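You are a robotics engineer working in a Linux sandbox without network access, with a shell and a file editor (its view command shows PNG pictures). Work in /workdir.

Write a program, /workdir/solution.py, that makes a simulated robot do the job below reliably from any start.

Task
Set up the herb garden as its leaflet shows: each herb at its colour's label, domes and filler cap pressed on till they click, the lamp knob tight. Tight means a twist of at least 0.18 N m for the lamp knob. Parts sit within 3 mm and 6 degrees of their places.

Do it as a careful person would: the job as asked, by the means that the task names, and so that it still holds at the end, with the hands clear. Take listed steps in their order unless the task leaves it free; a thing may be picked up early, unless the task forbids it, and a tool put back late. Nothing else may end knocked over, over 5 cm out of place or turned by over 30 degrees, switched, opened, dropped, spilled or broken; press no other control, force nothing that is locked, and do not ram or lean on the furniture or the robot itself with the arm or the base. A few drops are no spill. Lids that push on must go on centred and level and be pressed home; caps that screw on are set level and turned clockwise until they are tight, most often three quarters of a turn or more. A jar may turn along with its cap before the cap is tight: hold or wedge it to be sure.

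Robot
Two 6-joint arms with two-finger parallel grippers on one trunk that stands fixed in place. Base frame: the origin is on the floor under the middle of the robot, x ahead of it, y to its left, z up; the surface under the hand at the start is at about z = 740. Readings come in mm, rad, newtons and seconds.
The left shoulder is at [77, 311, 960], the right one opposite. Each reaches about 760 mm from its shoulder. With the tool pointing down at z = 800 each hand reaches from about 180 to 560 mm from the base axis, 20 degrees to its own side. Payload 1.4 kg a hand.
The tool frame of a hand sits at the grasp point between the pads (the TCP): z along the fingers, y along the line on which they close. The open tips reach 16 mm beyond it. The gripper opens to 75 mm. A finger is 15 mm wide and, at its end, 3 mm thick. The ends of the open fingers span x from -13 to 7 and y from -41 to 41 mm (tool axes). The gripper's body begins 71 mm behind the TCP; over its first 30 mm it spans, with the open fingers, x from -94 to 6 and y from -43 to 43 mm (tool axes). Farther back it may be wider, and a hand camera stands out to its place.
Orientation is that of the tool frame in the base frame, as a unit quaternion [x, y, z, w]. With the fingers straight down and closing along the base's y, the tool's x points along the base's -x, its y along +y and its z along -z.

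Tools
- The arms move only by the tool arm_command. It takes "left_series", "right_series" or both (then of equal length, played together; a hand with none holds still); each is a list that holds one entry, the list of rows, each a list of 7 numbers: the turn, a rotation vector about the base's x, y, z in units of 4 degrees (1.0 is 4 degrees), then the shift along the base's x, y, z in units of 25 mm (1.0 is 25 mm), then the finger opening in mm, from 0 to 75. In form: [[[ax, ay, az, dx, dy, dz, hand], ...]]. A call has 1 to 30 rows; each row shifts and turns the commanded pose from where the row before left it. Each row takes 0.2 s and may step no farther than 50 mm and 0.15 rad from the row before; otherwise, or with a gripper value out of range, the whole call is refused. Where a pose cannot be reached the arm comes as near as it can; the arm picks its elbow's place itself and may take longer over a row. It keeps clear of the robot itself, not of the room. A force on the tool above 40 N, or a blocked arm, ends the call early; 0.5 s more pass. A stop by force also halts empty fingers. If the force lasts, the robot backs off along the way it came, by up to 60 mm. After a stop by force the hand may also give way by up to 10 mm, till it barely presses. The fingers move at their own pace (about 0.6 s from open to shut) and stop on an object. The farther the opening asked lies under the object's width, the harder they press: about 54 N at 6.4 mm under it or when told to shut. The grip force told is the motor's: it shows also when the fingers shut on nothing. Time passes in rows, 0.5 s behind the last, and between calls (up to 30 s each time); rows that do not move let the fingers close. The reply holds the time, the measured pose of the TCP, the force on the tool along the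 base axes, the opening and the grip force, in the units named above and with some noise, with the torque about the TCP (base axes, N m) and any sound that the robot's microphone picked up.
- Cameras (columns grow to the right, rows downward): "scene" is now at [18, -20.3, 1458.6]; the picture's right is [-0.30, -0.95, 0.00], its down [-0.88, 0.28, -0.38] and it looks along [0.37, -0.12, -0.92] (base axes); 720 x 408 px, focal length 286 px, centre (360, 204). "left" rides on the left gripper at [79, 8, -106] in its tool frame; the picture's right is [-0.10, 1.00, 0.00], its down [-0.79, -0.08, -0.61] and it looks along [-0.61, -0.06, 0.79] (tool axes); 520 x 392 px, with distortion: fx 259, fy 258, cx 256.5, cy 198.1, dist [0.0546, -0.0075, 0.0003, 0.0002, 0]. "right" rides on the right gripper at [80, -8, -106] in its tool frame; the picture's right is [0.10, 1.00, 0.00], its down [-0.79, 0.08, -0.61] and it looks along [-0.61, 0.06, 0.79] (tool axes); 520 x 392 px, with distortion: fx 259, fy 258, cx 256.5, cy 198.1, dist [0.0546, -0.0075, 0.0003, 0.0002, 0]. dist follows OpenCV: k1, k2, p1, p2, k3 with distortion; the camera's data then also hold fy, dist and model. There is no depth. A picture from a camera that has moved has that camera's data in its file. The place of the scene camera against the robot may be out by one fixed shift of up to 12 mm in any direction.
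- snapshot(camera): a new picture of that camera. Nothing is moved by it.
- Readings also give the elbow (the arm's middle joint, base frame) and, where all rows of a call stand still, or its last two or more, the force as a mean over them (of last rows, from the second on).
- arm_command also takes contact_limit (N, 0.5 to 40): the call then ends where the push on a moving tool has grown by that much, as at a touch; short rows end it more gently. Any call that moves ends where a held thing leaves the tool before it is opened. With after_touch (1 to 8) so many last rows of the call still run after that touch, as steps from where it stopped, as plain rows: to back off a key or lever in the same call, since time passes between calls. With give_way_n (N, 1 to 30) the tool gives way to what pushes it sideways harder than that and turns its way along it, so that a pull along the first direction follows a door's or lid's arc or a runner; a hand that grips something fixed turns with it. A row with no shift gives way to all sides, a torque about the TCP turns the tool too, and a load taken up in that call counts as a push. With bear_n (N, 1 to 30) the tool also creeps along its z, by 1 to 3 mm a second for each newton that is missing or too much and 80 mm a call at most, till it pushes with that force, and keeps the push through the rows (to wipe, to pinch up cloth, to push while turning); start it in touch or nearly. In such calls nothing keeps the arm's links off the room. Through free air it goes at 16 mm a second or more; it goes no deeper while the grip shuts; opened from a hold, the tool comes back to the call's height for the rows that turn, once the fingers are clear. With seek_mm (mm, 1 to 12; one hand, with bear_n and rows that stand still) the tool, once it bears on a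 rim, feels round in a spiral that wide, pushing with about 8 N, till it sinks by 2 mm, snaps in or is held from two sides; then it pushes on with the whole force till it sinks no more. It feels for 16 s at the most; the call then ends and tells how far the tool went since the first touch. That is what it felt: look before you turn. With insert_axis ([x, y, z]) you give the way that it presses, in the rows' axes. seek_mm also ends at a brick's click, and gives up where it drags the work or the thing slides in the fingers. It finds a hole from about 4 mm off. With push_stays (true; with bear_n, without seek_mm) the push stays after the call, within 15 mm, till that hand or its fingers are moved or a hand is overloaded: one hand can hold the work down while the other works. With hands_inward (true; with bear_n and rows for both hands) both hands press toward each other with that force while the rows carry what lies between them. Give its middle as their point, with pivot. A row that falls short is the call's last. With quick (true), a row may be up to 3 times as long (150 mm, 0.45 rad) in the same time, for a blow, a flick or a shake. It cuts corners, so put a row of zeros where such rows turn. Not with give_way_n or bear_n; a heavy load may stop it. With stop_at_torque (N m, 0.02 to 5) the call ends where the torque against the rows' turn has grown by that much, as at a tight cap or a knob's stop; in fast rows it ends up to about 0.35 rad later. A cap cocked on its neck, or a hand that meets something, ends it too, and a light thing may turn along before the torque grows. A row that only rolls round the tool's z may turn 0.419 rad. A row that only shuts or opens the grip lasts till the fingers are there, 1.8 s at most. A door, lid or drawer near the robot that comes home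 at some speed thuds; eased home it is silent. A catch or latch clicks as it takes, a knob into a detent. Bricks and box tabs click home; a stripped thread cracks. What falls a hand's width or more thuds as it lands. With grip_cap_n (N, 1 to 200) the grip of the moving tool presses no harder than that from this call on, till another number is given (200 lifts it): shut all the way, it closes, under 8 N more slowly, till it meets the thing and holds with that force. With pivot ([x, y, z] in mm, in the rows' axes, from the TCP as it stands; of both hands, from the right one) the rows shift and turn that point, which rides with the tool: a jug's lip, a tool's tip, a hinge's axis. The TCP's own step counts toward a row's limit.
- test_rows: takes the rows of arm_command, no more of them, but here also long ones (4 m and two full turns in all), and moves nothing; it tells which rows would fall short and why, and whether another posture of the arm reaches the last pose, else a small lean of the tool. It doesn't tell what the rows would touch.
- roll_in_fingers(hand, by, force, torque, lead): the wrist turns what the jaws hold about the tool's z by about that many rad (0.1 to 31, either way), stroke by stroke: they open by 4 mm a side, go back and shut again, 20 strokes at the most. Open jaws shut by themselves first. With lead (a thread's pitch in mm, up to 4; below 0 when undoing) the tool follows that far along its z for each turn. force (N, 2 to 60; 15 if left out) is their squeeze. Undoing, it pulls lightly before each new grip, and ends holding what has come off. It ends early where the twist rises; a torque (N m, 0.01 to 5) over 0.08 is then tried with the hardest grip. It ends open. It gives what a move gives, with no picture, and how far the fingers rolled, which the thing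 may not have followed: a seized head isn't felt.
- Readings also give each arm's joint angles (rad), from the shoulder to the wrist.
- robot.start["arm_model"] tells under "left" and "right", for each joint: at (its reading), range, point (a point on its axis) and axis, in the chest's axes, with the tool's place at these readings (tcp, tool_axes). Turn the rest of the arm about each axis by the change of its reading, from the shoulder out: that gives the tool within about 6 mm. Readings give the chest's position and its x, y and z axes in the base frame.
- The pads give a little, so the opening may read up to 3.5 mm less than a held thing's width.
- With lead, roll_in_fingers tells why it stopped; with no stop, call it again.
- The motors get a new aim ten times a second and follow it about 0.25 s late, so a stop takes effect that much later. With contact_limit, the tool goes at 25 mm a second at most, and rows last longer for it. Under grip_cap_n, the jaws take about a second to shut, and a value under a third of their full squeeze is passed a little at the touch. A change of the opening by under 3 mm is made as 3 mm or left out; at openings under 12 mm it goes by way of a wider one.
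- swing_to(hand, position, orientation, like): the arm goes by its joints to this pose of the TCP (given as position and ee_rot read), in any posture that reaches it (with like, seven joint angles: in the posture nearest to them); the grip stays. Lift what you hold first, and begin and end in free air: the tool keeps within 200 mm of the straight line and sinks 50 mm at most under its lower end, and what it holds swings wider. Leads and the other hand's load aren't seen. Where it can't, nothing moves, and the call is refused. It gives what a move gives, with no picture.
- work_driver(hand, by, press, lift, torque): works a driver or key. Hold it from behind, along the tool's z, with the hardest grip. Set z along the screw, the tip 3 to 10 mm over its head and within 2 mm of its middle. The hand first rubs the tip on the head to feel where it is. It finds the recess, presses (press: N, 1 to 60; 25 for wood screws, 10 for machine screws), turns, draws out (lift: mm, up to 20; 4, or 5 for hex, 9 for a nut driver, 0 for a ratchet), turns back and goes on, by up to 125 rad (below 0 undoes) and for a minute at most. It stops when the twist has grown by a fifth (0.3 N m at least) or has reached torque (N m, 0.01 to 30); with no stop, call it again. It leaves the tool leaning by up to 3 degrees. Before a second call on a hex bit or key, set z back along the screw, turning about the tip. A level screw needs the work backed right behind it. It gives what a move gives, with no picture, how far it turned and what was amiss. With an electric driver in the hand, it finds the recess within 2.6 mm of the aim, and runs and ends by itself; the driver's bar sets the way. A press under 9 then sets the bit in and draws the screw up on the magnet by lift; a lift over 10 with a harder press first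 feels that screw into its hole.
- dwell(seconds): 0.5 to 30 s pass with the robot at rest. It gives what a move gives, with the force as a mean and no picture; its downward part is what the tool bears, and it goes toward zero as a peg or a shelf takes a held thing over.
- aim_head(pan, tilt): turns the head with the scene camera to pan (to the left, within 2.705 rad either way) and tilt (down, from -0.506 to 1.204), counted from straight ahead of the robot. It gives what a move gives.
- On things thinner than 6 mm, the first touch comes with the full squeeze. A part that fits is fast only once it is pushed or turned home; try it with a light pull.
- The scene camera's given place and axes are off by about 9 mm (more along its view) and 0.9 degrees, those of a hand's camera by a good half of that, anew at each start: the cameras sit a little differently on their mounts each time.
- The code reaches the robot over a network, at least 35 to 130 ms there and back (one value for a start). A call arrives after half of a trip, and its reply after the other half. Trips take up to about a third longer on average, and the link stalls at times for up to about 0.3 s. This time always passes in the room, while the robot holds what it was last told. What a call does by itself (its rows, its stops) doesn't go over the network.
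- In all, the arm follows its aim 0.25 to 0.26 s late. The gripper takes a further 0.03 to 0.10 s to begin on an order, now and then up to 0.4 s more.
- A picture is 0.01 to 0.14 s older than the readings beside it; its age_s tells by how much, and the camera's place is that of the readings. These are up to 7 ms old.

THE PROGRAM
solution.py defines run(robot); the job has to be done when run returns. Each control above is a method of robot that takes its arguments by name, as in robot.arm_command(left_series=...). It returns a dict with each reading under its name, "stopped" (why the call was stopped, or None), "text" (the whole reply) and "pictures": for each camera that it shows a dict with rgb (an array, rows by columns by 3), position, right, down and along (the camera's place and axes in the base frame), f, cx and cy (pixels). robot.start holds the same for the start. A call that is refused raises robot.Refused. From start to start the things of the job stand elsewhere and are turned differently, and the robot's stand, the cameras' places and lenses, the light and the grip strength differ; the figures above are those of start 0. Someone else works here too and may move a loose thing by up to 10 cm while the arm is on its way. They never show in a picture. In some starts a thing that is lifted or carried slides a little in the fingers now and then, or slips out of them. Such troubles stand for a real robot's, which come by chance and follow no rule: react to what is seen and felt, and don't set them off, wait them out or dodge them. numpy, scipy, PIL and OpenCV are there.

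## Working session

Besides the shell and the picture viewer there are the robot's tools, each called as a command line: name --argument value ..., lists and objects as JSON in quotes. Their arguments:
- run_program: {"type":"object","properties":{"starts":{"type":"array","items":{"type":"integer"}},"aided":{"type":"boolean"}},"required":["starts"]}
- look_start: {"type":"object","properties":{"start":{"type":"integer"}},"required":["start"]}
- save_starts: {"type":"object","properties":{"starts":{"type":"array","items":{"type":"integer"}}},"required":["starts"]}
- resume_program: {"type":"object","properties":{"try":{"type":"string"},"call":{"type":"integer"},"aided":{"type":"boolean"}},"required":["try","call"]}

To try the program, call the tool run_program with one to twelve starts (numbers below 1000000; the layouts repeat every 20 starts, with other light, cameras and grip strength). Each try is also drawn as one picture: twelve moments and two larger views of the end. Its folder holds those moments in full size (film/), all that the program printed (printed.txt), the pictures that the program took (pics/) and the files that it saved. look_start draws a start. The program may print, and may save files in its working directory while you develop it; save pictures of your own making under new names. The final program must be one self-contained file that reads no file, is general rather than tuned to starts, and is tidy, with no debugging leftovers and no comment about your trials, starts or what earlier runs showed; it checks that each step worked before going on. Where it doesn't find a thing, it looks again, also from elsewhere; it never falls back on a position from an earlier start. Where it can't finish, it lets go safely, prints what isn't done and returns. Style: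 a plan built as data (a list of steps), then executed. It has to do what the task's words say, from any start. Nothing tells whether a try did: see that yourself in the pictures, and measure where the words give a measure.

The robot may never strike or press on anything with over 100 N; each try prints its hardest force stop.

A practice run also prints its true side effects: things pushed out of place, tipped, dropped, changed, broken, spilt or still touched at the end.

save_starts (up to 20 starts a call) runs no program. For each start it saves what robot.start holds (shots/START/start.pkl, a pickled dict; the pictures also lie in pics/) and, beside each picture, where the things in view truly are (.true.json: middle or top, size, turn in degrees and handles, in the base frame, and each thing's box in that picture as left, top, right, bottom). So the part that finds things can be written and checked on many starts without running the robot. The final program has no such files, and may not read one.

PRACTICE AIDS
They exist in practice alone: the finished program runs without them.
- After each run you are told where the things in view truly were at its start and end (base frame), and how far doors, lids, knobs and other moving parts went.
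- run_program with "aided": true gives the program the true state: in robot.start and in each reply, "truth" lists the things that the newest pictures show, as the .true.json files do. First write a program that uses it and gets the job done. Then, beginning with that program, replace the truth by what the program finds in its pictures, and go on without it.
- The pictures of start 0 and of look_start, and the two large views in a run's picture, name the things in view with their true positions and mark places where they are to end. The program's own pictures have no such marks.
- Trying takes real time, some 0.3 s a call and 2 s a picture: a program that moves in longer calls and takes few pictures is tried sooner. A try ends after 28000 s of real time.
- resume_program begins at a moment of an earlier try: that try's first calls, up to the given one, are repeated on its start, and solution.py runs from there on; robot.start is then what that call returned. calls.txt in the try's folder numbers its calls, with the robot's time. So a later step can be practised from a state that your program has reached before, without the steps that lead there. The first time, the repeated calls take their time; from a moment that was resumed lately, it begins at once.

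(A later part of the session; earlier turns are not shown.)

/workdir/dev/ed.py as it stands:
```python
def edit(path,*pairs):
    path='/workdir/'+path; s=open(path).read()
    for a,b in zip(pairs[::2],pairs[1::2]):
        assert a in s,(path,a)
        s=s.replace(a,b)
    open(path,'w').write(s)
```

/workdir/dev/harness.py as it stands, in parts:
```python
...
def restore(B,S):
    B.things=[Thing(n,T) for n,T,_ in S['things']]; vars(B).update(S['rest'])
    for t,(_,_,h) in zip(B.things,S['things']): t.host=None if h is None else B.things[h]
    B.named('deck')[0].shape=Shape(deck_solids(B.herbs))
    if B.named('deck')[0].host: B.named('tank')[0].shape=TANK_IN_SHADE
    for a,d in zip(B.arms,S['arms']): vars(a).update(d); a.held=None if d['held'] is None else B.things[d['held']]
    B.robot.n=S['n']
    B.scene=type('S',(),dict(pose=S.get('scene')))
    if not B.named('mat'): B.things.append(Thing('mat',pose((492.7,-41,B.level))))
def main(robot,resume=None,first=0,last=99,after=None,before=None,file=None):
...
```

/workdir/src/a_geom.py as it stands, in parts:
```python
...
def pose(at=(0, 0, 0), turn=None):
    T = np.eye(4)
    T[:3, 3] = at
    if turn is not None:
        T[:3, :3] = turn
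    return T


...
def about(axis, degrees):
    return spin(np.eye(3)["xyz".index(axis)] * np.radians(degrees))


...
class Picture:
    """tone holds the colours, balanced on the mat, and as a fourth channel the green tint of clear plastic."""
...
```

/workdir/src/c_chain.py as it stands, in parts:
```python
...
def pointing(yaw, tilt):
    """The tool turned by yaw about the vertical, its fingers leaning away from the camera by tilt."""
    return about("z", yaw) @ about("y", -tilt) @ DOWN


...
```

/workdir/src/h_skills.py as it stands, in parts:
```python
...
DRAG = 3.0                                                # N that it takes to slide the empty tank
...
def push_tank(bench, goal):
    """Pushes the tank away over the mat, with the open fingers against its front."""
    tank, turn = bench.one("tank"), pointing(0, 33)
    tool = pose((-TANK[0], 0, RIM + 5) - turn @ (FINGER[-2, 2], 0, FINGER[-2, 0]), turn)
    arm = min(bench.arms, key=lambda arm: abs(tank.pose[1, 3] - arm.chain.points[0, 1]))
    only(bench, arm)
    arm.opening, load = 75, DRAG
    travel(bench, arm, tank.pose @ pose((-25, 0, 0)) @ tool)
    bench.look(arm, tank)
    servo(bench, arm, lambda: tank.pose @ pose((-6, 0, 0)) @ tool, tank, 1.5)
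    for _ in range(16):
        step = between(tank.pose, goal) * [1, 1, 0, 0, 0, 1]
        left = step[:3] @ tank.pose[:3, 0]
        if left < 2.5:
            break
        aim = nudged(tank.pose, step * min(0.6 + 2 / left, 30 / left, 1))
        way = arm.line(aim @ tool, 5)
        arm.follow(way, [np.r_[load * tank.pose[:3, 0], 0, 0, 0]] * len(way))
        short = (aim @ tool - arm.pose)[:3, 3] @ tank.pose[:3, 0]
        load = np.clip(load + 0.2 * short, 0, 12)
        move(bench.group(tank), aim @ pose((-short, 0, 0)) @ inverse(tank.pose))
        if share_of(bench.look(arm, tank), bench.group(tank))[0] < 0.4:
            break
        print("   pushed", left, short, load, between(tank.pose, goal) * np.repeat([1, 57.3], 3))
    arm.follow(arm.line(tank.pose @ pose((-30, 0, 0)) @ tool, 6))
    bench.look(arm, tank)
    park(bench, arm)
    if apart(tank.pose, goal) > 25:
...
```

resume_program --try "020_start0" --call 927 --aided true

```text
start 0: the program ran to its end; ended at 1371 s after 13 calls; force stops 0; side effects: none; picture: runs/022_start0/film.png
truly, at the start (base frame, mm): water pump middle [510.0, 265.0, 771.0], turned -90.0 degrees; pump filter middle [510.0, 191.0, 766.0], turned -90.0 degrees; grow deck middle [393.0, -40.0, 763.0], turned -90.0 degrees; grow basket middle [434.0, 265.0, 773.0], turned -90.0 degrees; basil plug middle [357.0, 118.0, 777.0], turned -90.0 degrees; grow basket middle [434.0, 191.0, 773.0], turned -90.0 degrees; dill plug middle [417.0, 118.0, 777.0], turned -90.0 degrees; grow basket middle [362.0, 265.0, 773.0], turned -90.0 degrees; thyme plug middle [477.0, 118.0, 777.0], turned -90.0 degrees; grow basket middle [362.0, 191.0, 773.0], turned -90.0 degrees; chive plug middle [537.0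, 118.0, 777.0], turned -90.0 degrees; lamp mast middle [617.0, 125.0, 833.0], turned -90.0 degrees; grow lamp middle [570.0, -280.0, 762.0], turned -90.0 degrees; filler cap middle [582.0, 265.0, 759.0], turned -90.0 degrees; grow dome middle [360.0, -215.0, 767.0], turned -90.0 degrees; grow dome middle [360.0, -297.0, 767.0], turned -90.0 degrees
truly, at the end (base frame, mm): grow deck middle [396.0, -37.0, 814.0], turned -90.0 degrees; grow basket middle [370.0, 15.0, 798.0], turned -91.0 degrees; basil plug middle [432.0, 15.0, 806.0], turned -93.0 degrees; grow basket middle [370.0, -89.0, 798.0], turned -104.0 degrees; dill plug middle [432.0, -89.0, 806.0], turned -105.0 degrees; grow basket middle [432.0, 14.0, 798.0], turned -105.0 degrees; thyme plug middle [370.0, 16.0, 806.0], turned -109.0 degrees; grow basket middle [432.0, -89.0, 798.0], turned -109.0 degrees; chive plug middle [370.0, -90.0, 806.0], turned -45.0 degrees; lamp mast middle [480.0, -37.0, 845.0], turned -90.0 degrees; grow lamp middle [426.0, -36.0, 910.0], turned -91.0 degrees; filler cap middle [352.0, -37.0, 814.0], turned -106.0 degrees; grow dome middle [432.0, -89.0, 833.0], turned -90.0 degrees; grow dome middle [432.0, 14.0, 833.0], turned -76.0 degrees; grow dome middle [370.0, -89.0, 833.0], turned -74.0 degrees; grow dome middle [370.0, 15.0, 833.0], turned -60.0 degrees
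garden back to the tank's place: the right hand does not get to the tank
Traceback (most recent call last):
  File "/workdir/src/i_job.py", line 89, in attempt
    bench.take_stock()
    ~~~~~~~~~~~~~~~~^^
  File "/workdir/src/f_bench.py", line 204, in take_stock
    shares = Outline(picture, self.things, placed=True).agreement()
             ~~~~~~~^^^^^^^^^^^^^^^^^^^^^^^^^^^^^^^^^^^
  File "/workdir/src/d_sight.py", line 18, in __init__
    eye, parts = picture.pose[:3, 3], []
                 ~~~~~~~~~~~~^^^^^^^
TypeError: 'NoneType' object is not subscriptable
calls 940 clock 1371 real 21
```

```bash
cd /workdir; cat runs/022_start0/log.txt
```

```text
== STEP 22 call 927 garden back to the tank's place
929 1354s push_tank<<lambda> r tcp[279 -37 825] fix[-9.6 2.7 2.1 1 0.2 -0.2] w74.9 | tank 0.96/430 d[-1.5 -0.8 0.2]
  SOUND 930 right hand out of reach, approached as far as the arm can: row 1 (row 1: the arm would meet the robot's body; short by 9.0 mm and 0.017 rad)
  SOUND 931 right hand out of reach, approached as far as the arm can: row 6 (row 6: the arm would meet the robot's body; short by 4.0 mm and 0.0 rad)
932 1358s push_tank r tcp[277 -40 821] fix[0 1.4 -0.4 0.1 -0.3 0.3] w74.9 | tank 0.76/398 d[0.3 0.4 0.2]
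935 1362s push_tank r tcp[278 -47 816] fix[2.8 0 -0.7 -0.1 -0.3 0.4] w74.9 | tank 0.75/389 d[0.2 0.9 0.2]
938 1366s push_tank r tcp[274 -51 813] fix[0.3 -0.2 -0.9 -0.3 0.2 -0.1] w74.9 | tank 0.80/370 d[0.2 0.2 0.3]
P garden back to the tank's place: the right hand does not get to the tank
  SOUND 939 right hand out of reach, approached as far as the arm can: row 19 (row 19: joint 4 at its end (1 is at the shoulder); short by 8.0 mm and 0.017 rad)
Traceback (most recent call last):
  File "/workdir/dev/harness.py", line 83, in main
    if not J.attempt(B,*step): print('GAVE UP at',k,step[0]); J.attempt(B,'clear',J.clear_hands); break
           ~~~~~~~~~^^^^^^^^^
  File "/workdir/src/i_job.py", line 89, in attempt
    bench.take_stock()
    ~~~~~~~~~~~~~~~~^^
  File "/workdir/src/f_bench.py", line 204, in take_stock
    shares = Outline(picture, self.things, placed=True).agreement()
             ~~~~~~~^^^^^^^^^^^^^^^^^^^^^^^^^^^^^^^^^^^
  File "/workdir/src/d_sight.py", line 18, in __init__
    eye, parts = picture.pose[:3, 3], []
                 ~~~~~~~~~~~~^^^^^^^
TypeError: 'NoneType' object is not subscriptable
```

```bash
cd /workdir; cat > /tmp/e.py <<'E'
import sys; sys.path[:0]=['/workdir/dev']
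from ed import edit
edit('src/h_skills.py','''    """Pushes the tank away over the mat, with the open fingers against its front."""
    tank, turn = bench.one("tank"), pointing(0, 33)
    tool = pose((-TANK[0], 0, RIM + 5) - turn @ (FINGER[-2, 2], 0, FINGER[-2, 0]), turn)
    arm = min(bench.arms, key=lambda arm: abs(tank.pose[1, 3] - arm.chain.points[0, 1]))
''','''    """Pushes the tank away over the mat, with the back of an open finger flat on its front wall."""
    tank = bench.one("tank")
    arm = min(bench.arms, key=lambda arm: abs(tank.pose[1, 3] - arm.chain.points[0, 1]))
    turn = about("y", -9) @ pointing(-90 * arm.sign, 0)
    tool = pose((-TANK[0], 0, 50) - turn @ (-8, 42.5 * arm.sign, 0), turn)
''')
edit('dev/harness.py',"    B.scene=type('S',(),dict(pose=S.get('scene')))","    B.scene=type('S',(),dict(pose=S.get('scene'))) if S.get('scene') is not None else Picture(B.robot.r.snapshot(camera='scene')['pictures']['scene'])")
E
python /tmp/e.py
```

```text
(no output)
```

resume_program --try "020_start0" --call 927 --aided true

```text
start 0: the program ran to its end; ended at 1387 s after 24 calls; force stops 0; side effects: none; picture: runs/023_start0/film.png
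truly, at the start (base frame, mm): water pump middle [510.0, 265.0, 771.0], turned -90.0 degrees; pump filter middle [510.0, 191.0, 766.0], turned -90.0 degrees; grow deck middle [393.0, -40.0, 763.0], turned -90.0 degrees; grow basket middle [434.0, 265.0, 773.0], turned -90.0 degrees; basil plug middle [357.0, 118.0, 777.0], turned -90.0 degrees; grow basket middle [434.0, 191.0, 773.0], turned -90.0 degrees; dill plug middle [417.0, 118.0, 777.0], turned -90.0 degrees; grow basket middle [362.0, 265.0, 773.0], turned -90.0 degrees; thyme plug middle [477.0, 118.0, 777.0], turned -90.0 degrees; grow basket middle [362.0, 191.0, 773.0], turned -90.0 degrees; chive plug middle [537.0, 118.0, 777.0], turned -90.0 degrees; lamp mast middle [617.0, 125.0, 833.0], turned -90.0 degrees; grow lamp middle [570.0, -280.0, 762.0], turned -90.0 degrees; filler cap middle [582.0, 265.0, 759.0], turned -90.0 degrees; grow dome middle [360.0, -215.0, 767.0], turned -90.0 degrees; grow dome middle [360.0, -297.0, 767.0], turned -90.0 degrees
truly, at the end (base frame, mm): grow deck middle [561.0, -36.0, 814.0], turned -90.0 degrees; grow basket middle [535.0, 17.0, 798.0], turned -90.0 degrees; basil plug middle [597.0, 17.0, 806.0], turned -94.0 degrees; grow basket middle [535.0, -87.0, 798.0], turned -103.0 degrees; grow basket middle [597.0, 17.0, 798.0], turned -106.0 degrees; thyme plug middle [535.0, 17.0, 806.0], turned -109.0 degrees; grow basket middle [597.0, -88.0, 798.0], turned -110.0 degrees; chive plug middle [535.0, -87.0, 806.0], turned -45.0 degrees; lamp mast middle [644.0, -37.0, 845.0], turned -90.0 degrees; grow lamp middle [591.0, -36.0, 910.0], turned -91.0 degrees; filler cap middle [517.0, -35.0, 814.0], turned -106.0 degrees; grow dome middle [597.0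, 17.0, 833.0], turned -77.0 degrees; grow dome middle [535.0, -87.0, 833.0], turned -73.0 degrees; grow dome middle [535.0, 17.0, 833.0], turned -60.0 degrees; lamp knob middle [643.0, -37.0, 924.0], turned -118.0 degrees; dryer ball middle [597.0, 395.0, 772.0], turned -90.0 degrees
calls 950 clock 1387 real 153
```

```bash
cd /workdir; cat runs/023_start0/log.txt
```

```text
== STEP 22 call 927 garden back to the tank's place
929 1353s push_tank<<lambda> r tcp[264 -43 833] fix[-4.2 2.3 -0.2 1.3 0.2 -0.5] w74.9 | tank 0.89/437 d[0.1 0.4 0.3]
932 1356s push_tank r tcp[283 -48 788] fix[0 0.1 -0.7 -0.7 -0.4 -0.2] w74.9 | tank 0.89/450 d[-0.6 0.1 -0.1] E:tan[1.8 -0.8 0]
935 1359s push_tank r tcp[284 -45 788] fix[-2 0.6 0.5 0 0 0.2] w74.9 | tank 0.90/442 d[0.1 -0.2 -0.1] E:tan[1.9 -1 0]
937 1362s push_tank<<lambda> r tcp[286 -47 794] fix[-3.3 -1.5 -1 -0.5 -0.1 0.5] w73.8 | tank 0.92/416 d[-0.2 0.1 0.5] E:tan[0.5 -1.3 0]
P    pushed 161.21052216996566 31.274479053956043 9.254895810791208 [162.6  -2.5   0.    0.    0.   -0.5]
939 1365s push_tank<<lambda> r tcp[326 -46 791] fix[-0.2 -0.5 1.3 0.4 0.3 -0.3] w74.4 | tank 0.90/431 d[1 0.1 -0.1] E:tan[-0.5 -1.7 0]
P    pushed 162.61150335173411 -7.0907250721375235 7.836750796363703 [124.6  -2.2   0.    0.    0.   -0.2]
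941 1368s push_tank<<lambda> r tcp[346 -47 793] fix[-0.7 -0.1 -0.5 -0.2 -0.1 0] w74.1 | tank 0.90/419 d[0.7 -0.2 -0.1] E:tan[-0.5 -1.5 0]
P    pushed 124.55137320040186 9.775898402357223 9.791930476835148 [103.6  -1.4   0.    0.    0.   -0.1]
943 1371s push_tank<<lambda> r tcp[384 -47 795] fix[0.7 -0.3 0.7 0 0.1 -0.2] w74.1 | tank 0.90/430 d[1.7 0 -0.2] E:tan[-0.1 -2 0]
P    pushed 103.5966915094324 -5.747524612931723 8.642425554248803 [66.2 -1.   0.   0.   0.   0.1]
945 1374s push_tank<<lambda> r tcp[403 -47 797] fix[-1 0.7 -0.2 0 0.1 0.2] w73.8 | tank 0.89/423 d[0 0.3 0] E:tan[-0.7 -2.2 0]
P    pushed 66.16568044574322 11.627996780753682 10.968024910399539 [47.8 -0.8  0.   0.   0.   0. ]
947 1377s push_tank<<lambda> r tcp[451 -46 804] fix[0.6 -1.8 0.8 0.3 -0.2 -0.1] w74.1 | tank 0.88/499 d[2 0.6 -0.5]
P    pushed 47.77209333705747 -16.317288698021038 7.704567170795331 [-0.5 -0.9  0.   0.   0.   0.5]
949 1380s push_tank<<lambda> r tcp[420 -52 786] fix[4.7 -2.9 -1 -0.6 -0.4 -0.6] w74.9 | tank 0.94/404 d[0.5 -0.1 0] E:tan[0.1 -4.3 0]
  SOUND 950 right hand out of reach, approached as far as the arm can: row 29 (row 29: joint 4 at its end (1 is at the shoulder); short by 5.0 mm and 0.017 rad)
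== STEP 23 call 950 None
```

```bash
cd /workdir; cat > /tmp/e.py <<'E'
import sys; sys.path[:0]=['/workdir/dev']
from ed import edit
edit('src/h_skills.py','arm.opening, load = 75, DRAG','arm.opening, load = 75, 2.5 * DRAG','load + 0.2 * short','load + 0.1 * short')
E
python /tmp/e.py; cat > solution.py <<'E'
import sys; sys.path[:0]=['/workdir/src','/workdir/dev']
import harness
def run(robot):
    harness.main(robot)
E
df -h /workdir | tail -1; du -sh runs
```

```text
/dev/vda        252G  3.7G   78G   5% /
1.3G	runs
```

run_program --starts '[13,14,15,16,17,18,19,1,2,3,4,5]' --aided true

```text
start 13: the program ran to its end; ended at 954 s after 679 calls; force stops 0; side effects: hg mast is still touched; picture: runs/024_start13/film.png
truly, at the start (base frame, mm): water pump middle [510.0, 265.0, 771.0], turned -90.0 degrees; pump filter middle [510.0, 191.0, 766.0], turned -90.0 degrees; grow deck middle [393.0, -40.0, 763.0], turned -90.0 degrees; grow basket middle [434.0, 265.0, 773.0], turned -90.0 degrees; basil plug middle [357.0, 118.0, 777.0], turned -90.0 degrees; grow basket middle [434.0, 191.0, 773.0], turned -90.0 degrees; dill plug middle [417.0, 118.0, 777.0], turned -90.0 degrees; grow basket middle [362.0, 265.0, 773.0], turned -90.0 degrees; thyme plug middle [477.0, 118.0, 777.0], turned -90.0 degrees; grow basket middle [362.0, 191.0, 773.0], turned -90.0 degrees; chive plug middle [537.0, 118.0, 777.0], turned -90.0 degrees; lamp mast middle [617.0, 125.0, 833.0], turned -90.0 degrees; grow lamp middle [570.0, -280.0, 762.0], turned -90.0 degrees; filler cap middle [582.0, 265.0, 759.0], turned -90.0 degrees; grow dome middle [360.0, -215.0, 767.0], turned -90.0 degrees; grow dome middle [360.0, -297.0, 767.0], turned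 -90.0 degrees
truly, at the end (base frame, mm): grow deck middle [400.0, -38.0, 814.0], turned -86.0 degrees; grow basket middle [371.0, 12.0, 798.0], turned -91.0 degrees; basil plug middle [431.0, 16.0, 806.0], turned -97.0 degrees; grow basket middle [440.0, -88.0, 798.0], turned -101.0 degrees; dill plug middle [440.0, -88.0, 806.0], turned -114.0 degrees; grow basket middle [377.0, -92.0, 798.0], turned -117.0 degrees; thyme plug middle [371.0, 12.0, 806.0], turned -85.0 degrees; grow basket middle [432.0, 16.0, 798.0], turned -91.0 degrees; chive plug middle [378.0, -92.0, 806.0], turned -29.0 degrees; lamp mast middle [488.0, -32.0, 891.0], turned -89.0 degrees; grow lamp middle [570.0, -280.0, 762.0], turned -90.0 degrees; filler cap middle [356.0, -41.0, 814.0], turned -101.0 degrees; grow dome middle [432.0, 16.0, 833.0], turned -90.0 degrees; grow dome middle [377.0, -92.0, 833.0], turned -73.0 degrees; grow dome middle [440.0, -88.0, 833.0], turned -72.0 degrees; grow dome middle [371.0, 12.0, 833.0], turned -57.0 degrees
dome pressed on: the dome has moved
mast into its socket: the mast has moved
mast into its socket: the mast is not in its place
mast into its socket: the mast has moved
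mast into its socket: the right arm does not reach
mast into its socket: there is no room for the mast
GAVE UP at 18 mast into its socket
clear: there is no room for the mast
clear: there is no room for the mast
clear: there is no room for the mast
clear: there is no room for the mast
clear: there is no room for the mast
calls 679 clock 954 real 1710

start 14: the program ran to its end; ended at 1052 s after 680 calls; force stops 0; side effects: none; picture: runs/024_start14/film.png
truly, at the start (base frame, mm): water pump middle [510.0, 265.0, 771.0], turned -90.0 degrees; pump filter middle [510.0, 191.0, 766.0], turned -90.0 degrees; grow deck middle [393.0, -40.0, 763.0], turned -90.0 degrees; grow basket middle [434.0, 265.0, 773.0], turned -90.0 degrees; basil plug middle [357.0, 118.0, 777.0], turned -90.0 degrees; grow basket middle [434.0, 191.0, 773.0], turned -90.0 degrees; dill plug middle [417.0, 118.0, 777.0], turned -90.0 degrees; grow basket middle [362.0, 265.0, 773.0], turned -90.0 degrees; thyme plug middle [477.0, 118.0, 777.0], turned -90.0 degrees; grow basket middle [362.0, 191.0, 773.0], turned -90.0 degrees; chive plug middle [537.0, 118.0, 777.0], turned -90.0 degrees; lamp mast middle [617.0, 125.0, 833.0], turned -90.0 degrees; grow lamp middle [570.0, -280.0, 762.0], turned -90.0 degrees; filler cap middle [582.0, 265.0, 759.0], turned -90.0 degrees; grow dome middle [360.0, -215.0, 767.0], turned -90.0 degrees; grow dome middle [360.0, -297.0, 767.0], turned -90.0 degrees
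truly, at the end (base frame, mm): grow deck middle [397.0, -41.0, 814.0], turned -88.0 degrees; grow basket middle [370.0, 11.0, 798.0], turned -104.0 degrees; basil plug middle [431.0, 12.0, 806.0], turned -85.0 degrees; grow basket middle [435.0, -91.0, 798.0], turned -105.0 degrees; dill plug middle [435.0, -91.0, 806.0], turned -102.0 degrees; grow basket middle [373.0, -94.0, 798.0], turned -120.0 degrees; thyme plug middle [370.0, 11.0, 806.0], turned -90.0 degrees; grow basket middle [431.0, 12.0, 798.0], turned -89.0 degrees; chive plug middle [373.0, -94.0, 806.0], turned -102.0 degrees; lamp mast middle [625.0, 125.0, 833.0], turned -90.0 degrees; grow lamp middle [570.0, -280.0, 762.0], turned -90.0 degrees; filler cap middle [353.0, -42.0, 814.0], turned -105.0 degrees; grow dome middle [431.0, 12.0, 833.0], turned -90.0 degrees; grow dome middle [373.0, -94.0, 833.0], turned -125.0 degrees; grow dome middle [435.0, -91.0, 833.0], turned -75.0 degrees; grow dome middle [370.0, 11.0, 833.0], turned -60.0 degrees
deck onto the tank: the tank is gone
deck onto the tank: the tank is gone
deck onto the tank: the tank is gone
herb at its label: the left hand does not get to the chive
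herb at its label: the left hand does not get to the chive
dome pressed on: the dome has moved
mast into its socket: no hand can bring the mast to its place
mast into its socket: no hand can bring the mast to its place
mast into its socket: no hand can bring the mast to its place
mast into its socket: no hand can bring the mast to its place
mast into its socket: no hand can bring the mast to its place
GAVE UP at 18 mast into its socket
calls 680 clock 1038 real 1868

start 15: the program ran to its end; ended at 702 s after 484 calls; force stops 0; side effects: none; picture: runs/024_start15/film.png
truly, at the start (base frame, mm): water pump middle [510.0, 265.0, 771.0], turned -90.0 degrees; pump filter middle [510.0, 191.0, 766.0], turned -90.0 degrees; grow deck middle [393.0, -40.0, 763.0], turned -90.0 degrees; grow basket middle [434.0, 265.0, 773.0], turned -90.0 degrees; basil plug middle [357.0, 118.0, 777.0], turned -90.0 degrees; grow basket middle [434.0, 191.0, 773.0], turned -90.0 degrees; dill plug middle [417.0, 118.0, 777.0], turned -90.0 degrees; grow basket middle [362.0, 265.0, 773.0], turned -90.0 degrees; thyme plug middle [477.0, 118.0, 777.0], turned -90.0 degrees; grow basket middle [362.0, 191.0, 773.0], turned -90.0 degrees; chive plug middle [537.0, 118.0, 777.0], turned -90.0 degrees; lamp mast middle [617.0, 125.0, 833.0], turned -90.0 degrees; grow lamp middle [570.0, -280.0, 762.0], turned -90.0 degrees; filler cap middle [582.0, 265.0, 759.0], turned -90.0 degrees; grow dome middle [360.0, -215.0, 767.0], turned -90.0 degrees; grow dome middle [360.0, -297.0, 767.0], turned -90.0 degrees
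truly, at the end (base frame, mm): grow deck middle [401.0, -39.0, 814.0], turned -90.0 degrees; grow basket middle [374.0, 13.0, 798.0], turned -107.0 degrees; basil plug middle [357.0, 118.0, 777.0], turned -90.0 degrees; grow basket middle [436.0, 14.0, 798.0], turned -104.0 degrees; dill plug middle [437.0, -90.0, 806.0], turned -99.0 degrees; grow basket middle [375.0, -91.0, 798.0], turned -120.0 degrees; thyme plug middle [477.0, 118.0, 777.0], turned -90.0 degrees; grow basket middle [437.0, -90.0, 798.0], turned -105.0 degrees; chive plug middle [449.0, 118.0, 761.0], turned -173.0 degrees; lamp mast middle [617.0, 125.0, 833.0], turned -90.0 degrees; grow lamp middle [570.0, -280.0, 762.0], turned -90.0 degrees; filler cap middle [357.0, -40.0, 814.0], turned -106.0 degrees; grow dome middle [360.0, -215.0, 767.0], turned -90.0 degrees; grow dome middle [360.0, -297.0, 767.0], turned -90.0 degrees; grow dome middle [440.0, -215.0, 767.0], turned -90.0 degrees; grow dome middle [440.0, -297.0, 767.0], turned -90.0 degrees
deck onto the tank: the deck is not in its place
deck onto the tank: the deck is not in its place
herb at its label: the dill is not in its place
herb at its label: the dill is gone
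herb at its label: the left hand does not get to the tank
herb at its label: the dill is gone
herb at its label: the dill is gone
GAVE UP at 10 herb at its label
calls 484 clock 702 real 1302

start 16: the program ran to its end; ended at 1287 s after 820 calls; force stops 0; side effects: none; picture: runs/024_start16/film.png
truly, at the start (base frame, mm): water pump middle [510.0, 265.0, 771.0], turned -90.0 degrees; pump filter middle [510.0, 191.0, 766.0], turned -90.0 degrees; grow deck middle [393.0, -40.0, 763.0], turned -90.0 degrees; grow basket middle [434.0, 265.0, 773.0], turned -90.0 degrees; basil plug middle [357.0, 118.0, 777.0], turned -90.0 degrees; grow basket middle [434.0, 191.0, 773.0], turned -90.0 degrees; dill plug middle [417.0, 118.0, 777.0], turned -90.0 degrees; grow basket middle [362.0, 265.0, 773.0], turned -90.0 degrees; thyme plug middle [477.0, 118.0, 777.0], turned -90.0 degrees; grow basket middle [362.0, 191.0, 773.0], turned -90.0 degrees; chive plug middle [537.0, 118.0, 777.0], turned -90.0 degrees; lamp mast middle [617.0, 125.0, 833.0], turned -90.0 degrees; grow lamp middle [570.0, -280.0, 762.0], turned -90.0 degrees; filler cap middle [582.0, 265.0, 759.0], turned -90.0 degrees; grow dome middle [360.0, -215.0, 767.0], turned -90.0 degrees; grow dome middle [360.0, -297.0, 767.0], turned -90.0 degrees
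truly, at the end (base frame, mm): grow deck middle [570.0, -46.0, 814.0], turned -89.0 degrees; grow basket middle [544.0, 4.0, 798.0], turned -104.0 degrees; basil plug middle [605.0, 6.0, 806.0], turned -86.0 degrees; grow basket middle [545.0, -99.0, 798.0], turned -121.0 degrees; thyme plug middle [544.0, 4.0, 806.0], turned -90.0 degrees; grow basket middle [605.0, 6.0, 798.0], turned -86.0 degrees; chive plug middle [545.0, -99.0, 806.0], turned -35.0 degrees; lamp mast middle [654.0, -44.0, 845.0], turned -89.0 degrees; grow lamp middle [601.0, -45.0, 910.0], turned -90.0 degrees; filler cap middle [526.0, -47.0, 814.0], turned -120.0 degrees; grow dome middle [605.0, 6.0, 833.0], turned -88.0 degrees; grow dome middle [545.0, -99.0, 833.0], turned -74.0 degrees; grow dome middle [544.0, 4.0, 833.0], turned -116.0 degrees; lamp knob middle [653.0, -44.0, 924.0], turned -124.0 degrees; dryer ball middle [597.0, 395.0, 772.0], turned -90.0 degrees; wooden tray middle [590.0, -480.0, 756.0], turned -90.0 degrees
the right arm stopped: stopped in row 16 (right hand): the torque grew by the amount asked; the commanded pose is now the measured one
the right arm stopped: stopped in row 3 (right hand): the torque grew by the amount asked; the commanded pose is now the measured one
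calls 820 clock 1287 real 2557

start 17: the program ran to its end; ended at 527 s after 355 calls; force stops 0; side effects: none; picture: runs/024_start17/film.png
truly, at the start (base frame, mm): water pump middle [510.0, 265.0, 771.0], turned -90.0 degrees; pump filter middle [510.0, 191.0, 766.0], turned -90.0 degrees; grow deck middle [393.0, -40.0, 763.0], turned -90.0 degrees; grow basket middle [434.0, 265.0, 773.0], turned -90.0 degrees; basil plug middle [357.0, 118.0, 777.0], turned -90.0 degrees; grow basket middle [434.0, 191.0, 773.0], turned -90.0 degrees; dill plug middle [417.0, 118.0, 777.0], turned -90.0 degrees; grow basket middle [362.0, 265.0, 773.0], turned -90.0 degrees; thyme plug middle [477.0, 118.0, 777.0], turned -90.0 degrees; grow basket middle [362.0, 191.0, 773.0], turned -90.0 degrees; chive plug middle [537.0, 118.0, 777.0], turned -90.0 degrees; lamp mast middle [617.0, 125.0, 833.0], turned -90.0 degrees; grow lamp middle [570.0, -280.0, 762.0], turned -90.0 degrees; filler cap middle [582.0, 265.0, 759.0], turned -90.0 degrees; grow dome middle [360.0, -215.0, 767.0], turned -90.0 degrees; grow dome middle [360.0, -297.0, 767.0], turned -90.0 degrees
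truly, at the end (base frame, mm): grow deck middle [401.0, -40.0, 814.0], turned -90.0 degrees; grow basket middle [436.0, 13.0, 798.0], turned -105.0 degrees; basil plug middle [357.0, 118.0, 777.0], turned -90.0 degrees; grow basket middle [437.0, -92.0, 798.0], turned -105.0 degrees; dill plug middle [417.0, 117.0, 777.0], turned -89.0 degrees; grow basket middle [375.0, -92.0, 798.0], turned -120.0 degrees; thyme plug middle [477.0, 118.0, 777.0], turned -90.0 degrees; grow basket middle [439.0, 80.0, 766.0], turned -55.0 degrees; chive plug middle [537.0, 118.0, 777.0], turned -90.0 degrees; lamp mast middle [617.0, 125.0, 833.0], turned -90.0 degrees; grow lamp middle [570.0, -280.0, 762.0], turned -90.0 degrees; filler cap middle [357.0, -40.0, 814.0], turned -104.0 degrees; grow dome middle [360.0, -215.0, 767.0], turned -90.0 degrees; grow dome middle [360.0, -297.0, 767.0], turned -90.0 degrees; grow dome middle [440.0, -215.0, 767.0], turned -90.0 degrees; grow dome middle [440.0, -297.0, 767.0], turned -90.0 degrees
basket into the deck: the left arm stopped: stopped in row 15 (left hand): the held thing left the tool; the commanded pose is now the measured one
basket into the deck: the basket is gone
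basket into the deck: no hand can bring the basket to its place
basket into the deck: no hand can bring the basket to its place
basket into the deck: the basket is gone
basket into the deck: the basket is gone
basket into the deck: the basket is gone
GAVE UP at 9 basket into the deck
calls 355 clock 527 real 943

start 18: the program ran to its end; ended at 982 s after 708 calls; force stops 0; side effects: hg mast is still touched; picture: runs/024_start18/film.png
truly, at the start (base frame, mm): water pump middle [510.0, 265.0, 771.0], turned -90.0 degrees; pump filter middle [510.0, 191.0, 766.0], turned -90.0 degrees; grow deck middle [393.0, -40.0, 763.0], turned -90.0 degrees; grow basket middle [434.0, 265.0, 773.0], turned -90.0 degrees; basil plug middle [357.0, 118.0, 777.0], turned -90.0 degrees; grow basket middle [434.0, 191.0, 773.0], turned -90.0 degrees; dill plug middle [417.0, 118.0, 777.0], turned -90.0 degrees; grow basket middle [362.0, 265.0, 773.0], turned -90.0 degrees; thyme plug middle [477.0, 118.0, 777.0], turned -90.0 degrees; grow basket middle [362.0, 191.0, 773.0], turned -90.0 degrees; chive plug middle [537.0, 118.0, 777.0], turned -90.0 degrees; lamp mast middle [617.0, 125.0, 833.0], turned -90.0 degrees; grow lamp middle [570.0, -280.0, 762.0], turned -90.0 degrees; filler cap middle [582.0, 265.0, 759.0], turned -90.0 degrees; grow dome middle [360.0, -215.0, 767.0], turned -90.0 degrees; grow dome middle [360.0, -297.0, 767.0], turned -90.0 degrees
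truly, at the end (base frame, mm): grow deck middle [400.0, -42.0, 814.0], turned -89.0 degrees; grow basket middle [373.0, 10.0, 798.0], turned -94.0 degrees; basil plug middle [435.0, 10.0, 806.0], turned -97.0 degrees; grow basket middle [438.0, -93.0, 798.0], turned -105.0 degrees; dill plug middle [437.0, -94.0, 806.0], turned -120.0 degrees; grow basket middle [376.0, -95.0, 798.0], turned -122.0 degrees; thyme plug middle [373.0, 9.0, 806.0], turned -91.0 degrees; grow basket middle [435.0, 10.0, 798.0], turned -95.0 degrees; chive plug middle [376.0, -95.0, 806.0], turned 9.0 degrees; lamp mast middle [489.0, -45.0, 889.0], turned -99.0 degrees; grow lamp middle [570.0, -280.0, 762.0], turned -90.0 degrees; filler cap middle [356.0, -43.0, 814.0], turned -105.0 degrees; grow dome middle [435.0, 10.0, 833.0], turned -91.0 degrees; grow dome middle [376.0, -95.0, 833.0], turned -82.0 degrees; grow dome middle [438.0, -93.0, 833.0], turned -74.0 degrees; grow dome middle [373.0, 10.0, 833.0], turned -75.0 degrees
herb at its label: the chive is not in its place
herb at its label: the chive is gone
dome pressed on: the dome has moved
mast into its socket: the mast is not in its place
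mast into its socket: the right arm stopped: stopped in row 21 (right hand): the arm was blocked; the commanded pose is now the measured one
mast into its socket: there is no room for the mast
mast into its socket: there is no room for the mast
mast into its socket: there is no room for the mast
GAVE UP at 18 mast into its socket
clear: there is no room for the mast
clear: there is no room for the mast
clear: there is no room for the mast
clear: there is no room for the mast
clear: there is no room for the mast
calls 708 clock 982 real 1857

start 19: the program ran to its end; ended at 964 s after 687 calls; force stops 0; side effects: hg mast is still touched; picture: runs/024_start19/film.png
truly, at the start (base frame, mm): water pump middle [510.0, 265.0, 771.0], turned -90.0 degrees; pump filter middle [510.0, 191.0, 766.0], turned -90.0 degrees; grow deck middle [393.0, -40.0, 763.0], turned -90.0 degrees; grow basket middle [434.0, 265.0, 773.0], turned -90.0 degrees; basil plug middle [357.0, 118.0, 777.0], turned -90.0 degrees; grow basket middle [434.0, 191.0, 773.0], turned -90.0 degrees; dill plug middle [417.0, 118.0, 777.0], turned -90.0 degrees; grow basket middle [362.0, 265.0, 773.0], turned -90.0 degrees; thyme plug middle [477.0, 118.0, 777.0], turned -90.0 degrees; grow basket middle [362.0, 191.0, 773.0], turned -90.0 degrees; chive plug middle [537.0, 118.0, 777.0], turned -90.0 degrees; lamp mast middle [617.0, 125.0, 833.0], turned -90.0 degrees; grow lamp middle [570.0, -280.0, 762.0], turned -90.0 degrees; filler cap middle [582.0, 265.0, 759.0], turned -90.0 degrees; grow dome middle [360.0, -215.0, 767.0], turned -90.0 degrees; grow dome middle [360.0, -297.0, 767.0], turned -90.0 degrees
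truly, at the end (base frame, mm): grow deck middle [395.0, -38.0, 814.0], turned -89.0 degrees; grow basket middle [369.0, 13.0, 798.0], turned -105.0 degrees; basil plug middle [431.0, 15.0, 806.0], turned -92.0 degrees; grow basket middle [431.0, -88.0, 798.0], turned -104.0 degrees; dill plug middle [431.0, -88.0, 806.0], turned -106.0 degrees; grow basket middle [370.0, -91.0, 798.0], turned -120.0 degrees; thyme plug middle [369.0, 13.0, 806.0], turned -90.0 degrees; grow basket middle [430.0, 15.0, 798.0], turned -91.0 degrees; chive plug middle [370.0, -91.0, 806.0], turned -120.0 degrees; lamp mast middle [478.0, -36.0, 960.0], turned -89.0 degrees; grow lamp middle [570.0, -280.0, 762.0], turned -90.0 degrees; filler cap middle [351.0, -38.0, 814.0], turned -124.0 degrees; grow dome middle [430.0, 15.0, 833.0], turned -74.0 degrees; grow dome middle [370.0, -91.0, 833.0], turned -77.0 degrees; grow dome middle [431.0, -88.0, 833.0], turned -74.0 degrees; grow dome middle [369.0, 13.0, 833.0], turned -60.0 degrees
pump into the tank: the left arm stopped: stopped in row 9 (left hand): the held thing left the tool; the commanded pose is now the measured one
dome pressed on: the dome has moved
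dome pressed on: the dome has moved
dome pressed on: the dome has moved
mast into its socket: the mast is not in its place
mast into its socket: the right arm does not reach
mast into its socket: there is no room for the mast
mast into its socket: there is no room for the mast
mast into its socket: there is no room for the mast
GAVE UP at 18 mast into its socket
clear: there is no room for the mast
clear: there is no room for the mast
clear: there is no room for the mast
clear: there is no room for the mast
clear: there is no room for the mast
calls 687 clock 964 real 1819

start 1: the program ran to its end; ended at 1315 s after 883 calls; force stops 0; side effects: none; picture: runs/024_start1/film.png
truly, at the start (base frame, mm): water pump middle [510.0, 265.0, 771.0], turned -90.0 degrees; pump filter middle [510.0, 191.0, 766.0], turned -90.0 degrees; grow deck middle [393.0, -40.0, 763.0], turned -90.0 degrees; grow basket middle [434.0, 265.0, 773.0], turned -90.0 degrees; basil plug middle [357.0, 118.0, 777.0], turned -90.0 degrees; grow basket middle [434.0, 191.0, 773.0], turned -90.0 degrees; dill plug middle [417.0, 118.0, 777.0], turned -90.0 degrees; grow basket middle [362.0, 265.0, 773.0], turned -90.0 degrees; thyme plug middle [477.0, 118.0, 777.0], turned -90.0 degrees; grow basket middle [362.0, 191.0, 773.0], turned -90.0 degrees; chive plug middle [537.0, 118.0, 777.0], turned -90.0 degrees; lamp mast middle [617.0, 125.0, 833.0], turned -90.0 degrees; grow lamp middle [570.0, -280.0, 762.0], turned -90.0 degrees; filler cap middle [582.0, 265.0, 759.0], turned -90.0 degrees; grow dome middle [360.0, -215.0, 767.0], turned -90.0 degrees; grow dome middle [360.0, -297.0, 767.0], turned -90.0 degrees
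truly, at the end (base frame, mm): grow deck middle [580.0, -37.0, 814.0], turned -88.0 degrees; grow basket middle [552.0, 13.0, 798.0], turned -101.0 degrees; grow basket middle [618.0, -88.0, 798.0], turned -103.0 degrees; grow basket middle [557.0, -90.0, 798.0], turned -124.0 degrees; thyme plug middle [552.0, 13.0, 806.0], turned -88.0 degrees; grow basket middle [614.0, 16.0, 798.0], turned -86.0 degrees; chive plug middle [557.0, -90.0, 806.0], turned -44.0 degrees; lamp mast middle [664.0, -34.0, 845.0], turned -88.0 degrees; grow lamp middle [611.0, -36.0, 910.0], turned -88.0 degrees; filler cap middle [536.0, -39.0, 814.0], turned -115.0 degrees; grow dome middle [557.0, -90.0, 833.0], turned -72.0 degrees; grow dome middle [552.0, 13.0, 833.0], turned -58.0 degrees; lamp knob middle [662.0, -34.0, 924.0], turned -135.0 degrees; dryer ball middle [597.0, 395.0, 772.0], turned -90.0 degrees; wooden tray middle [590.0, -480.0, 756.0], turned -90.0 degrees
draw the tank within reach: the deck is gone
dome pressed on: the dome has moved
the right arm stopped: stopped in row 12 (right hand): the torque grew by the amount asked; the commanded pose is now the measured one
the right arm stopped: stopped in row 3 (right hand): the torque grew by the amount asked; the commanded pose is now the measured one
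calls 883 clock 1315 real 2594

start 2: the program ran to its end; ended at 901 s after 651 calls; force stops 0; side effects: none; picture: runs/024_start2/film.png
truly, at the start (base frame, mm): water pump middle [510.0, 265.0, 771.0], turned -90.0 degrees; pump filter middle [510.0, 191.0, 766.0], turned -90.0 degrees; grow deck middle [393.0, -40.0, 763.0], turned -90.0 degrees; grow basket middle [434.0, 265.0, 773.0], turned -90.0 degrees; basil plug middle [357.0, 118.0, 777.0], turned -90.0 degrees; grow basket middle [434.0, 191.0, 773.0], turned -90.0 degrees; dill plug middle [417.0, 118.0, 777.0], turned -90.0 degrees; grow basket middle [362.0, 265.0, 773.0], turned -90.0 degrees; thyme plug middle [477.0, 118.0, 777.0], turned -90.0 degrees; grow basket middle [362.0, 191.0, 773.0], turned -90.0 degrees; chive plug middle [537.0, 118.0, 777.0], turned -90.0 degrees; lamp mast middle [617.0, 125.0, 833.0], turned -90.0 degrees; grow lamp middle [570.0, -280.0, 762.0], turned -90.0 degrees; filler cap middle [582.0, 265.0, 759.0], turned -90.0 degrees; grow dome middle [360.0, -215.0, 767.0], turned -90.0 degrees; grow dome middle [360.0, -297.0, 767.0], turned -90.0 degrees
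truly, at the end (base frame, mm): grow deck middle [399.0, -36.0, 814.0], turned -90.0 degrees; grow basket middle [373.0, 16.0, 798.0], turned -104.0 degrees; basil plug middle [434.0, 16.0, 806.0], turned -92.0 degrees; grow basket middle [435.0, -88.0, 798.0], turned -118.0 degrees; dill plug middle [435.0, -88.0, 806.0], turned -106.0 degrees; grow basket middle [373.0, -88.0, 798.0], turned -120.0 degrees; thyme plug middle [373.0, 15.0, 806.0], turned -90.0 degrees; grow basket middle [434.0, 16.0, 798.0], turned -90.0 degrees; chive plug middle [373.0, -88.0, 806.0], turned -105.0 degrees; lamp mast middle [625.0, 124.0, 833.0], turned -90.0 degrees; grow lamp middle [570.0, -280.0, 762.0], turned -90.0 degrees; filler cap middle [355.0, -37.0, 814.0], turned -105.0 degrees; grow dome middle [434.0, 16.0, 833.0], turned -90.0 degrees; grow dome middle [366.0, -90.0, 835.0], turned -76.0 degrees; grow dome middle [435.0, -88.0, 833.0], turned -75.0 degrees; grow dome middle [440.0, -297.0, 767.0], turned -90.0 degrees
herb at its label: the left hand does not get to the chive
dome pressed on: the dome does not click
dome pressed on: the dome is gone
dome pressed on: the dome is gone
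dome pressed on: the dome is gone
dome pressed on: the dome is gone
GAVE UP at 16 dome pressed on
calls 651 clock 900 real 1711

start 3: the program ran to its end; ended at 1359 s after 930 calls; force stops 0; side effects: none; picture: runs/024_start3/film.png
truly, at the start (base frame, mm): water pump middle [510.0, 265.0, 771.0], turned -90.0 degrees; pump filter middle [510.0, 191.0, 766.0], turned -90.0 degrees; grow deck middle [393.0, -40.0, 763.0], turned -90.0 degrees; grow basket middle [434.0, 265.0, 773.0], turned -90.0 degrees; basil plug middle [357.0, 118.0, 777.0], turned -90.0 degrees; grow basket middle [434.0, 191.0, 773.0], turned -90.0 degrees; dill plug middle [417.0, 118.0, 777.0], turned -90.0 degrees; grow basket middle [362.0, 265.0, 773.0], turned -90.0 degrees; thyme plug middle [477.0, 118.0, 777.0], turned -90.0 degrees; grow basket middle [362.0, 191.0, 773.0], turned -90.0 degrees; chive plug middle [537.0, 118.0, 777.0], turned -90.0 degrees; lamp mast middle [617.0, 125.0, 833.0], turned -90.0 degrees; grow lamp middle [570.0, -280.0, 762.0], turned -90.0 degrees; filler cap middle [582.0, 265.0, 759.0], turned -90.0 degrees; grow dome middle [360.0, -215.0, 767.0], turned -90.0 degrees; grow dome middle [360.0, -297.0, 767.0], turned -90.0 degrees
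truly, at the end (base frame, mm): grow deck middle [560.0, -37.0, 814.0], turned -89.0 degrees; grow basket middle [534.0, 15.0, 798.0], turned -112.0 degrees; basil plug middle [596.0, 16.0, 806.0], turned -84.0 degrees; grow basket middle [597.0, -88.0, 798.0], turned -108.0 degrees; grow basket middle [535.0, -89.0, 798.0], turned -117.0 degrees; thyme plug middle [534.0, 15.0, 806.0], turned -91.0 degrees; grow basket middle [596.0, 16.0, 798.0], turned -88.0 degrees; chive plug middle [535.0, -89.0, 806.0], turned -104.0 degrees; lamp mast middle [644.0, -35.0, 845.0], turned -89.0 degrees; grow lamp middle [591.0, -36.0, 910.0], turned -90.0 degrees; filler cap middle [516.0, -37.0, 814.0], turned -120.0 degrees; grow dome middle [596.0, 16.0, 833.0], turned -89.0 degrees; grow dome middle [535.0, -89.0, 833.0], turned -75.0 degrees; grow dome middle [534.0, 15.0, 833.0], turned -63.0 degrees; lamp knob middle [643.0, -35.0, 924.0], turned -124.0 degrees; dryer ball middle [597.0, 395.0, 772.0], turned -90.0 degrees
herb at its label: the dill is not in its place
herb at its label: the left hand does not get to the chive
dome pressed on: the dome has moved
the right arm stopped: stopped in row 10 (right hand): the torque grew by the amount asked; the commanded pose is now the measured one
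the right arm stopped: stopped in row 4 (right hand): the torque grew by the amount asked; the commanded pose is now the measured one
calls 930 clock 1359 real 2807

start 4: the program ran to its end; ended at 830 s after 570 calls; force stops 0; side effects: none; picture: runs/024_start4/film.png
truly, at the start (base frame, mm): water pump middle [510.0, 265.0, 771.0], turned -90.0 degrees; pump filter middle [510.0, 191.0, 766.0], turned -90.0 degrees; grow deck middle [393.0, -40.0, 763.0], turned -90.0 degrees; grow basket middle [434.0, 265.0, 773.0], turned -90.0 degrees; basil plug middle [357.0, 118.0, 777.0], turned -90.0 degrees; grow basket middle [434.0, 191.0, 773.0], turned -90.0 degrees; dill plug middle [417.0, 118.0, 777.0], turned -90.0 degrees; grow basket middle [362.0, 265.0, 773.0], turned -90.0 degrees; thyme plug middle [477.0, 118.0, 777.0], turned -90.0 degrees; grow basket middle [362.0, 191.0, 773.0], turned -90.0 degrees; chive plug middle [537.0, 118.0, 777.0], turned -90.0 degrees; lamp mast middle [617.0, 125.0, 833.0], turned -90.0 degrees; grow lamp middle [570.0, -280.0, 762.0], turned -90.0 degrees; filler cap middle [582.0, 265.0, 759.0], turned -90.0 degrees; grow dome middle [360.0, -215.0, 767.0], turned -90.0 degrees; grow dome middle [360.0, -297.0, 767.0], turned -90.0 degrees
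truly, at the end (base frame, mm): grow deck middle [399.0, -39.0, 814.0], turned -90.0 degrees; grow basket middle [372.0, 12.0, 798.0], turned -105.0 degrees; basil plug middle [435.0, 13.0, 806.0], turned -89.0 degrees; grow basket middle [436.0, -90.0, 798.0], turned -109.0 degrees; dill plug middle [436.0, -90.0, 806.0], turned -104.0 degrees; grow basket middle [372.0, -91.0, 798.0], turned -121.0 degrees; thyme plug middle [372.0, 12.0, 806.0], turned -92.0 degrees; grow basket middle [435.0, 14.0, 798.0], turned -92.0 degrees; chive plug middle [372.0, -90.0, 806.0], turned -105.0 degrees; lamp mast middle [617.0, 125.0, 833.0], turned -90.0 degrees; grow lamp middle [570.0, -280.0, 762.0], turned -90.0 degrees; filler cap middle [355.0, -39.0, 814.0], turned -101.0 degrees; grow dome middle [435.0, 13.0, 834.0], turned -62.0 degrees; grow dome middle [360.0, -297.0, 767.0], turned -90.0 degrees; grow dome middle [436.0, -90.0, 833.0], turned -74.0 degrees; grow dome middle [507.0, -110.0, 767.0], turned -121.0 degrees
dome pressed on: the right arm does not reach
dome pressed on: the right hand does not get to the tank
dome pressed on: the dome is gone
dome pressed on: the right hand does not get to the tank
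dome pressed on: the dome is gone
GAVE UP at 15 dome pressed on
calls 570 clock 830 real 1532

start 5: the program ran to its end; ended at 298 s after 172 calls; force stops 1, the hardest at 40 N; side effects: none; picture: runs/024_start5/film.png
truly, at the start (base frame, mm): water pump middle [510.0, 265.0, 771.0], turned -90.0 degrees; pump filter middle [510.0, 191.0, 766.0], turned -90.0 degrees; grow deck middle [393.0, -40.0, 763.0], turned -90.0 degrees; grow basket middle [434.0, 265.0, 773.0], turned -90.0 degrees; basil plug middle [357.0, 118.0, 777.0], turned -90.0 degrees; grow basket middle [434.0, 191.0, 773.0], turned -90.0 degrees; dill plug middle [417.0, 118.0, 777.0], turned -90.0 degrees; grow basket middle [362.0, 265.0, 773.0], turned -90.0 degrees; thyme plug middle [477.0, 118.0, 777.0], turned -90.0 degrees; grow basket middle [362.0, 191.0, 773.0], turned -90.0 degrees; chive plug middle [537.0, 118.0, 777.0], turned -90.0 degrees; lamp mast middle [617.0, 125.0, 833.0], turned -90.0 degrees; grow lamp middle [570.0, -280.0, 762.0], turned -90.0 degrees; filler cap middle [582.0, 265.0, 759.0], turned -90.0 degrees; grow dome middle [360.0, -215.0, 767.0], turned -90.0 degrees; grow dome middle [360.0, -297.0, 767.0], turned -90.0 degrees
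truly, at the end (base frame, mm): water pump middle [510.0, 265.0, 771.0], turned -90.0 degrees; pump filter middle [488.0, 73.0, 766.0], turned -91.0 degrees; grow deck middle [581.0, -42.0, 763.0], turned -92.0 degrees; grow basket middle [434.0, 265.0, 773.0], turned -90.0 degrees; basil plug middle [357.0, 118.0, 777.0], turned -90.0 degrees; grow basket middle [434.0, 191.0, 773.0], turned -90.0 degrees; dill plug middle [417.0, 118.0, 777.0], turned -90.0 degrees; grow basket middle [362.0, 265.0, 773.0], turned -90.0 degrees; thyme plug middle [477.0, 118.0, 777.0], turned -90.0 degrees; grow basket middle [362.0, 191.0, 773.0], turned -90.0 degrees; chive plug middle [537.0, 118.0, 777.0], turned -90.0 degrees; lamp mast middle [617.0, 125.0, 833.0], turned -90.0 degrees; grow lamp middle [570.0, -280.0, 762.0], turned -90.0 degrees; filler cap middle [582.0, 265.0, 759.0], turned -90.0 degrees; grow dome middle [360.0, -215.0, 767.0], turned -90.0 degrees; grow dome middle [360.0, -297.0, 767.0], turned -90.0 degrees
filter into the tank: the left hand does not get to the tank
filter into the tank: the left arm stopped: stopped in row 25 (left hand): the force on the tool passed its limit at 40 N (the readings are from after the stop); the commanded pose is now the measured one
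filter into the tank: the left hand does not get to the filter
filter into the tank: the tank is gone
filter into the tank: the left arm does not reach
GAVE UP at 2 filter into the tank
calls 172 clock 298 real 589
```

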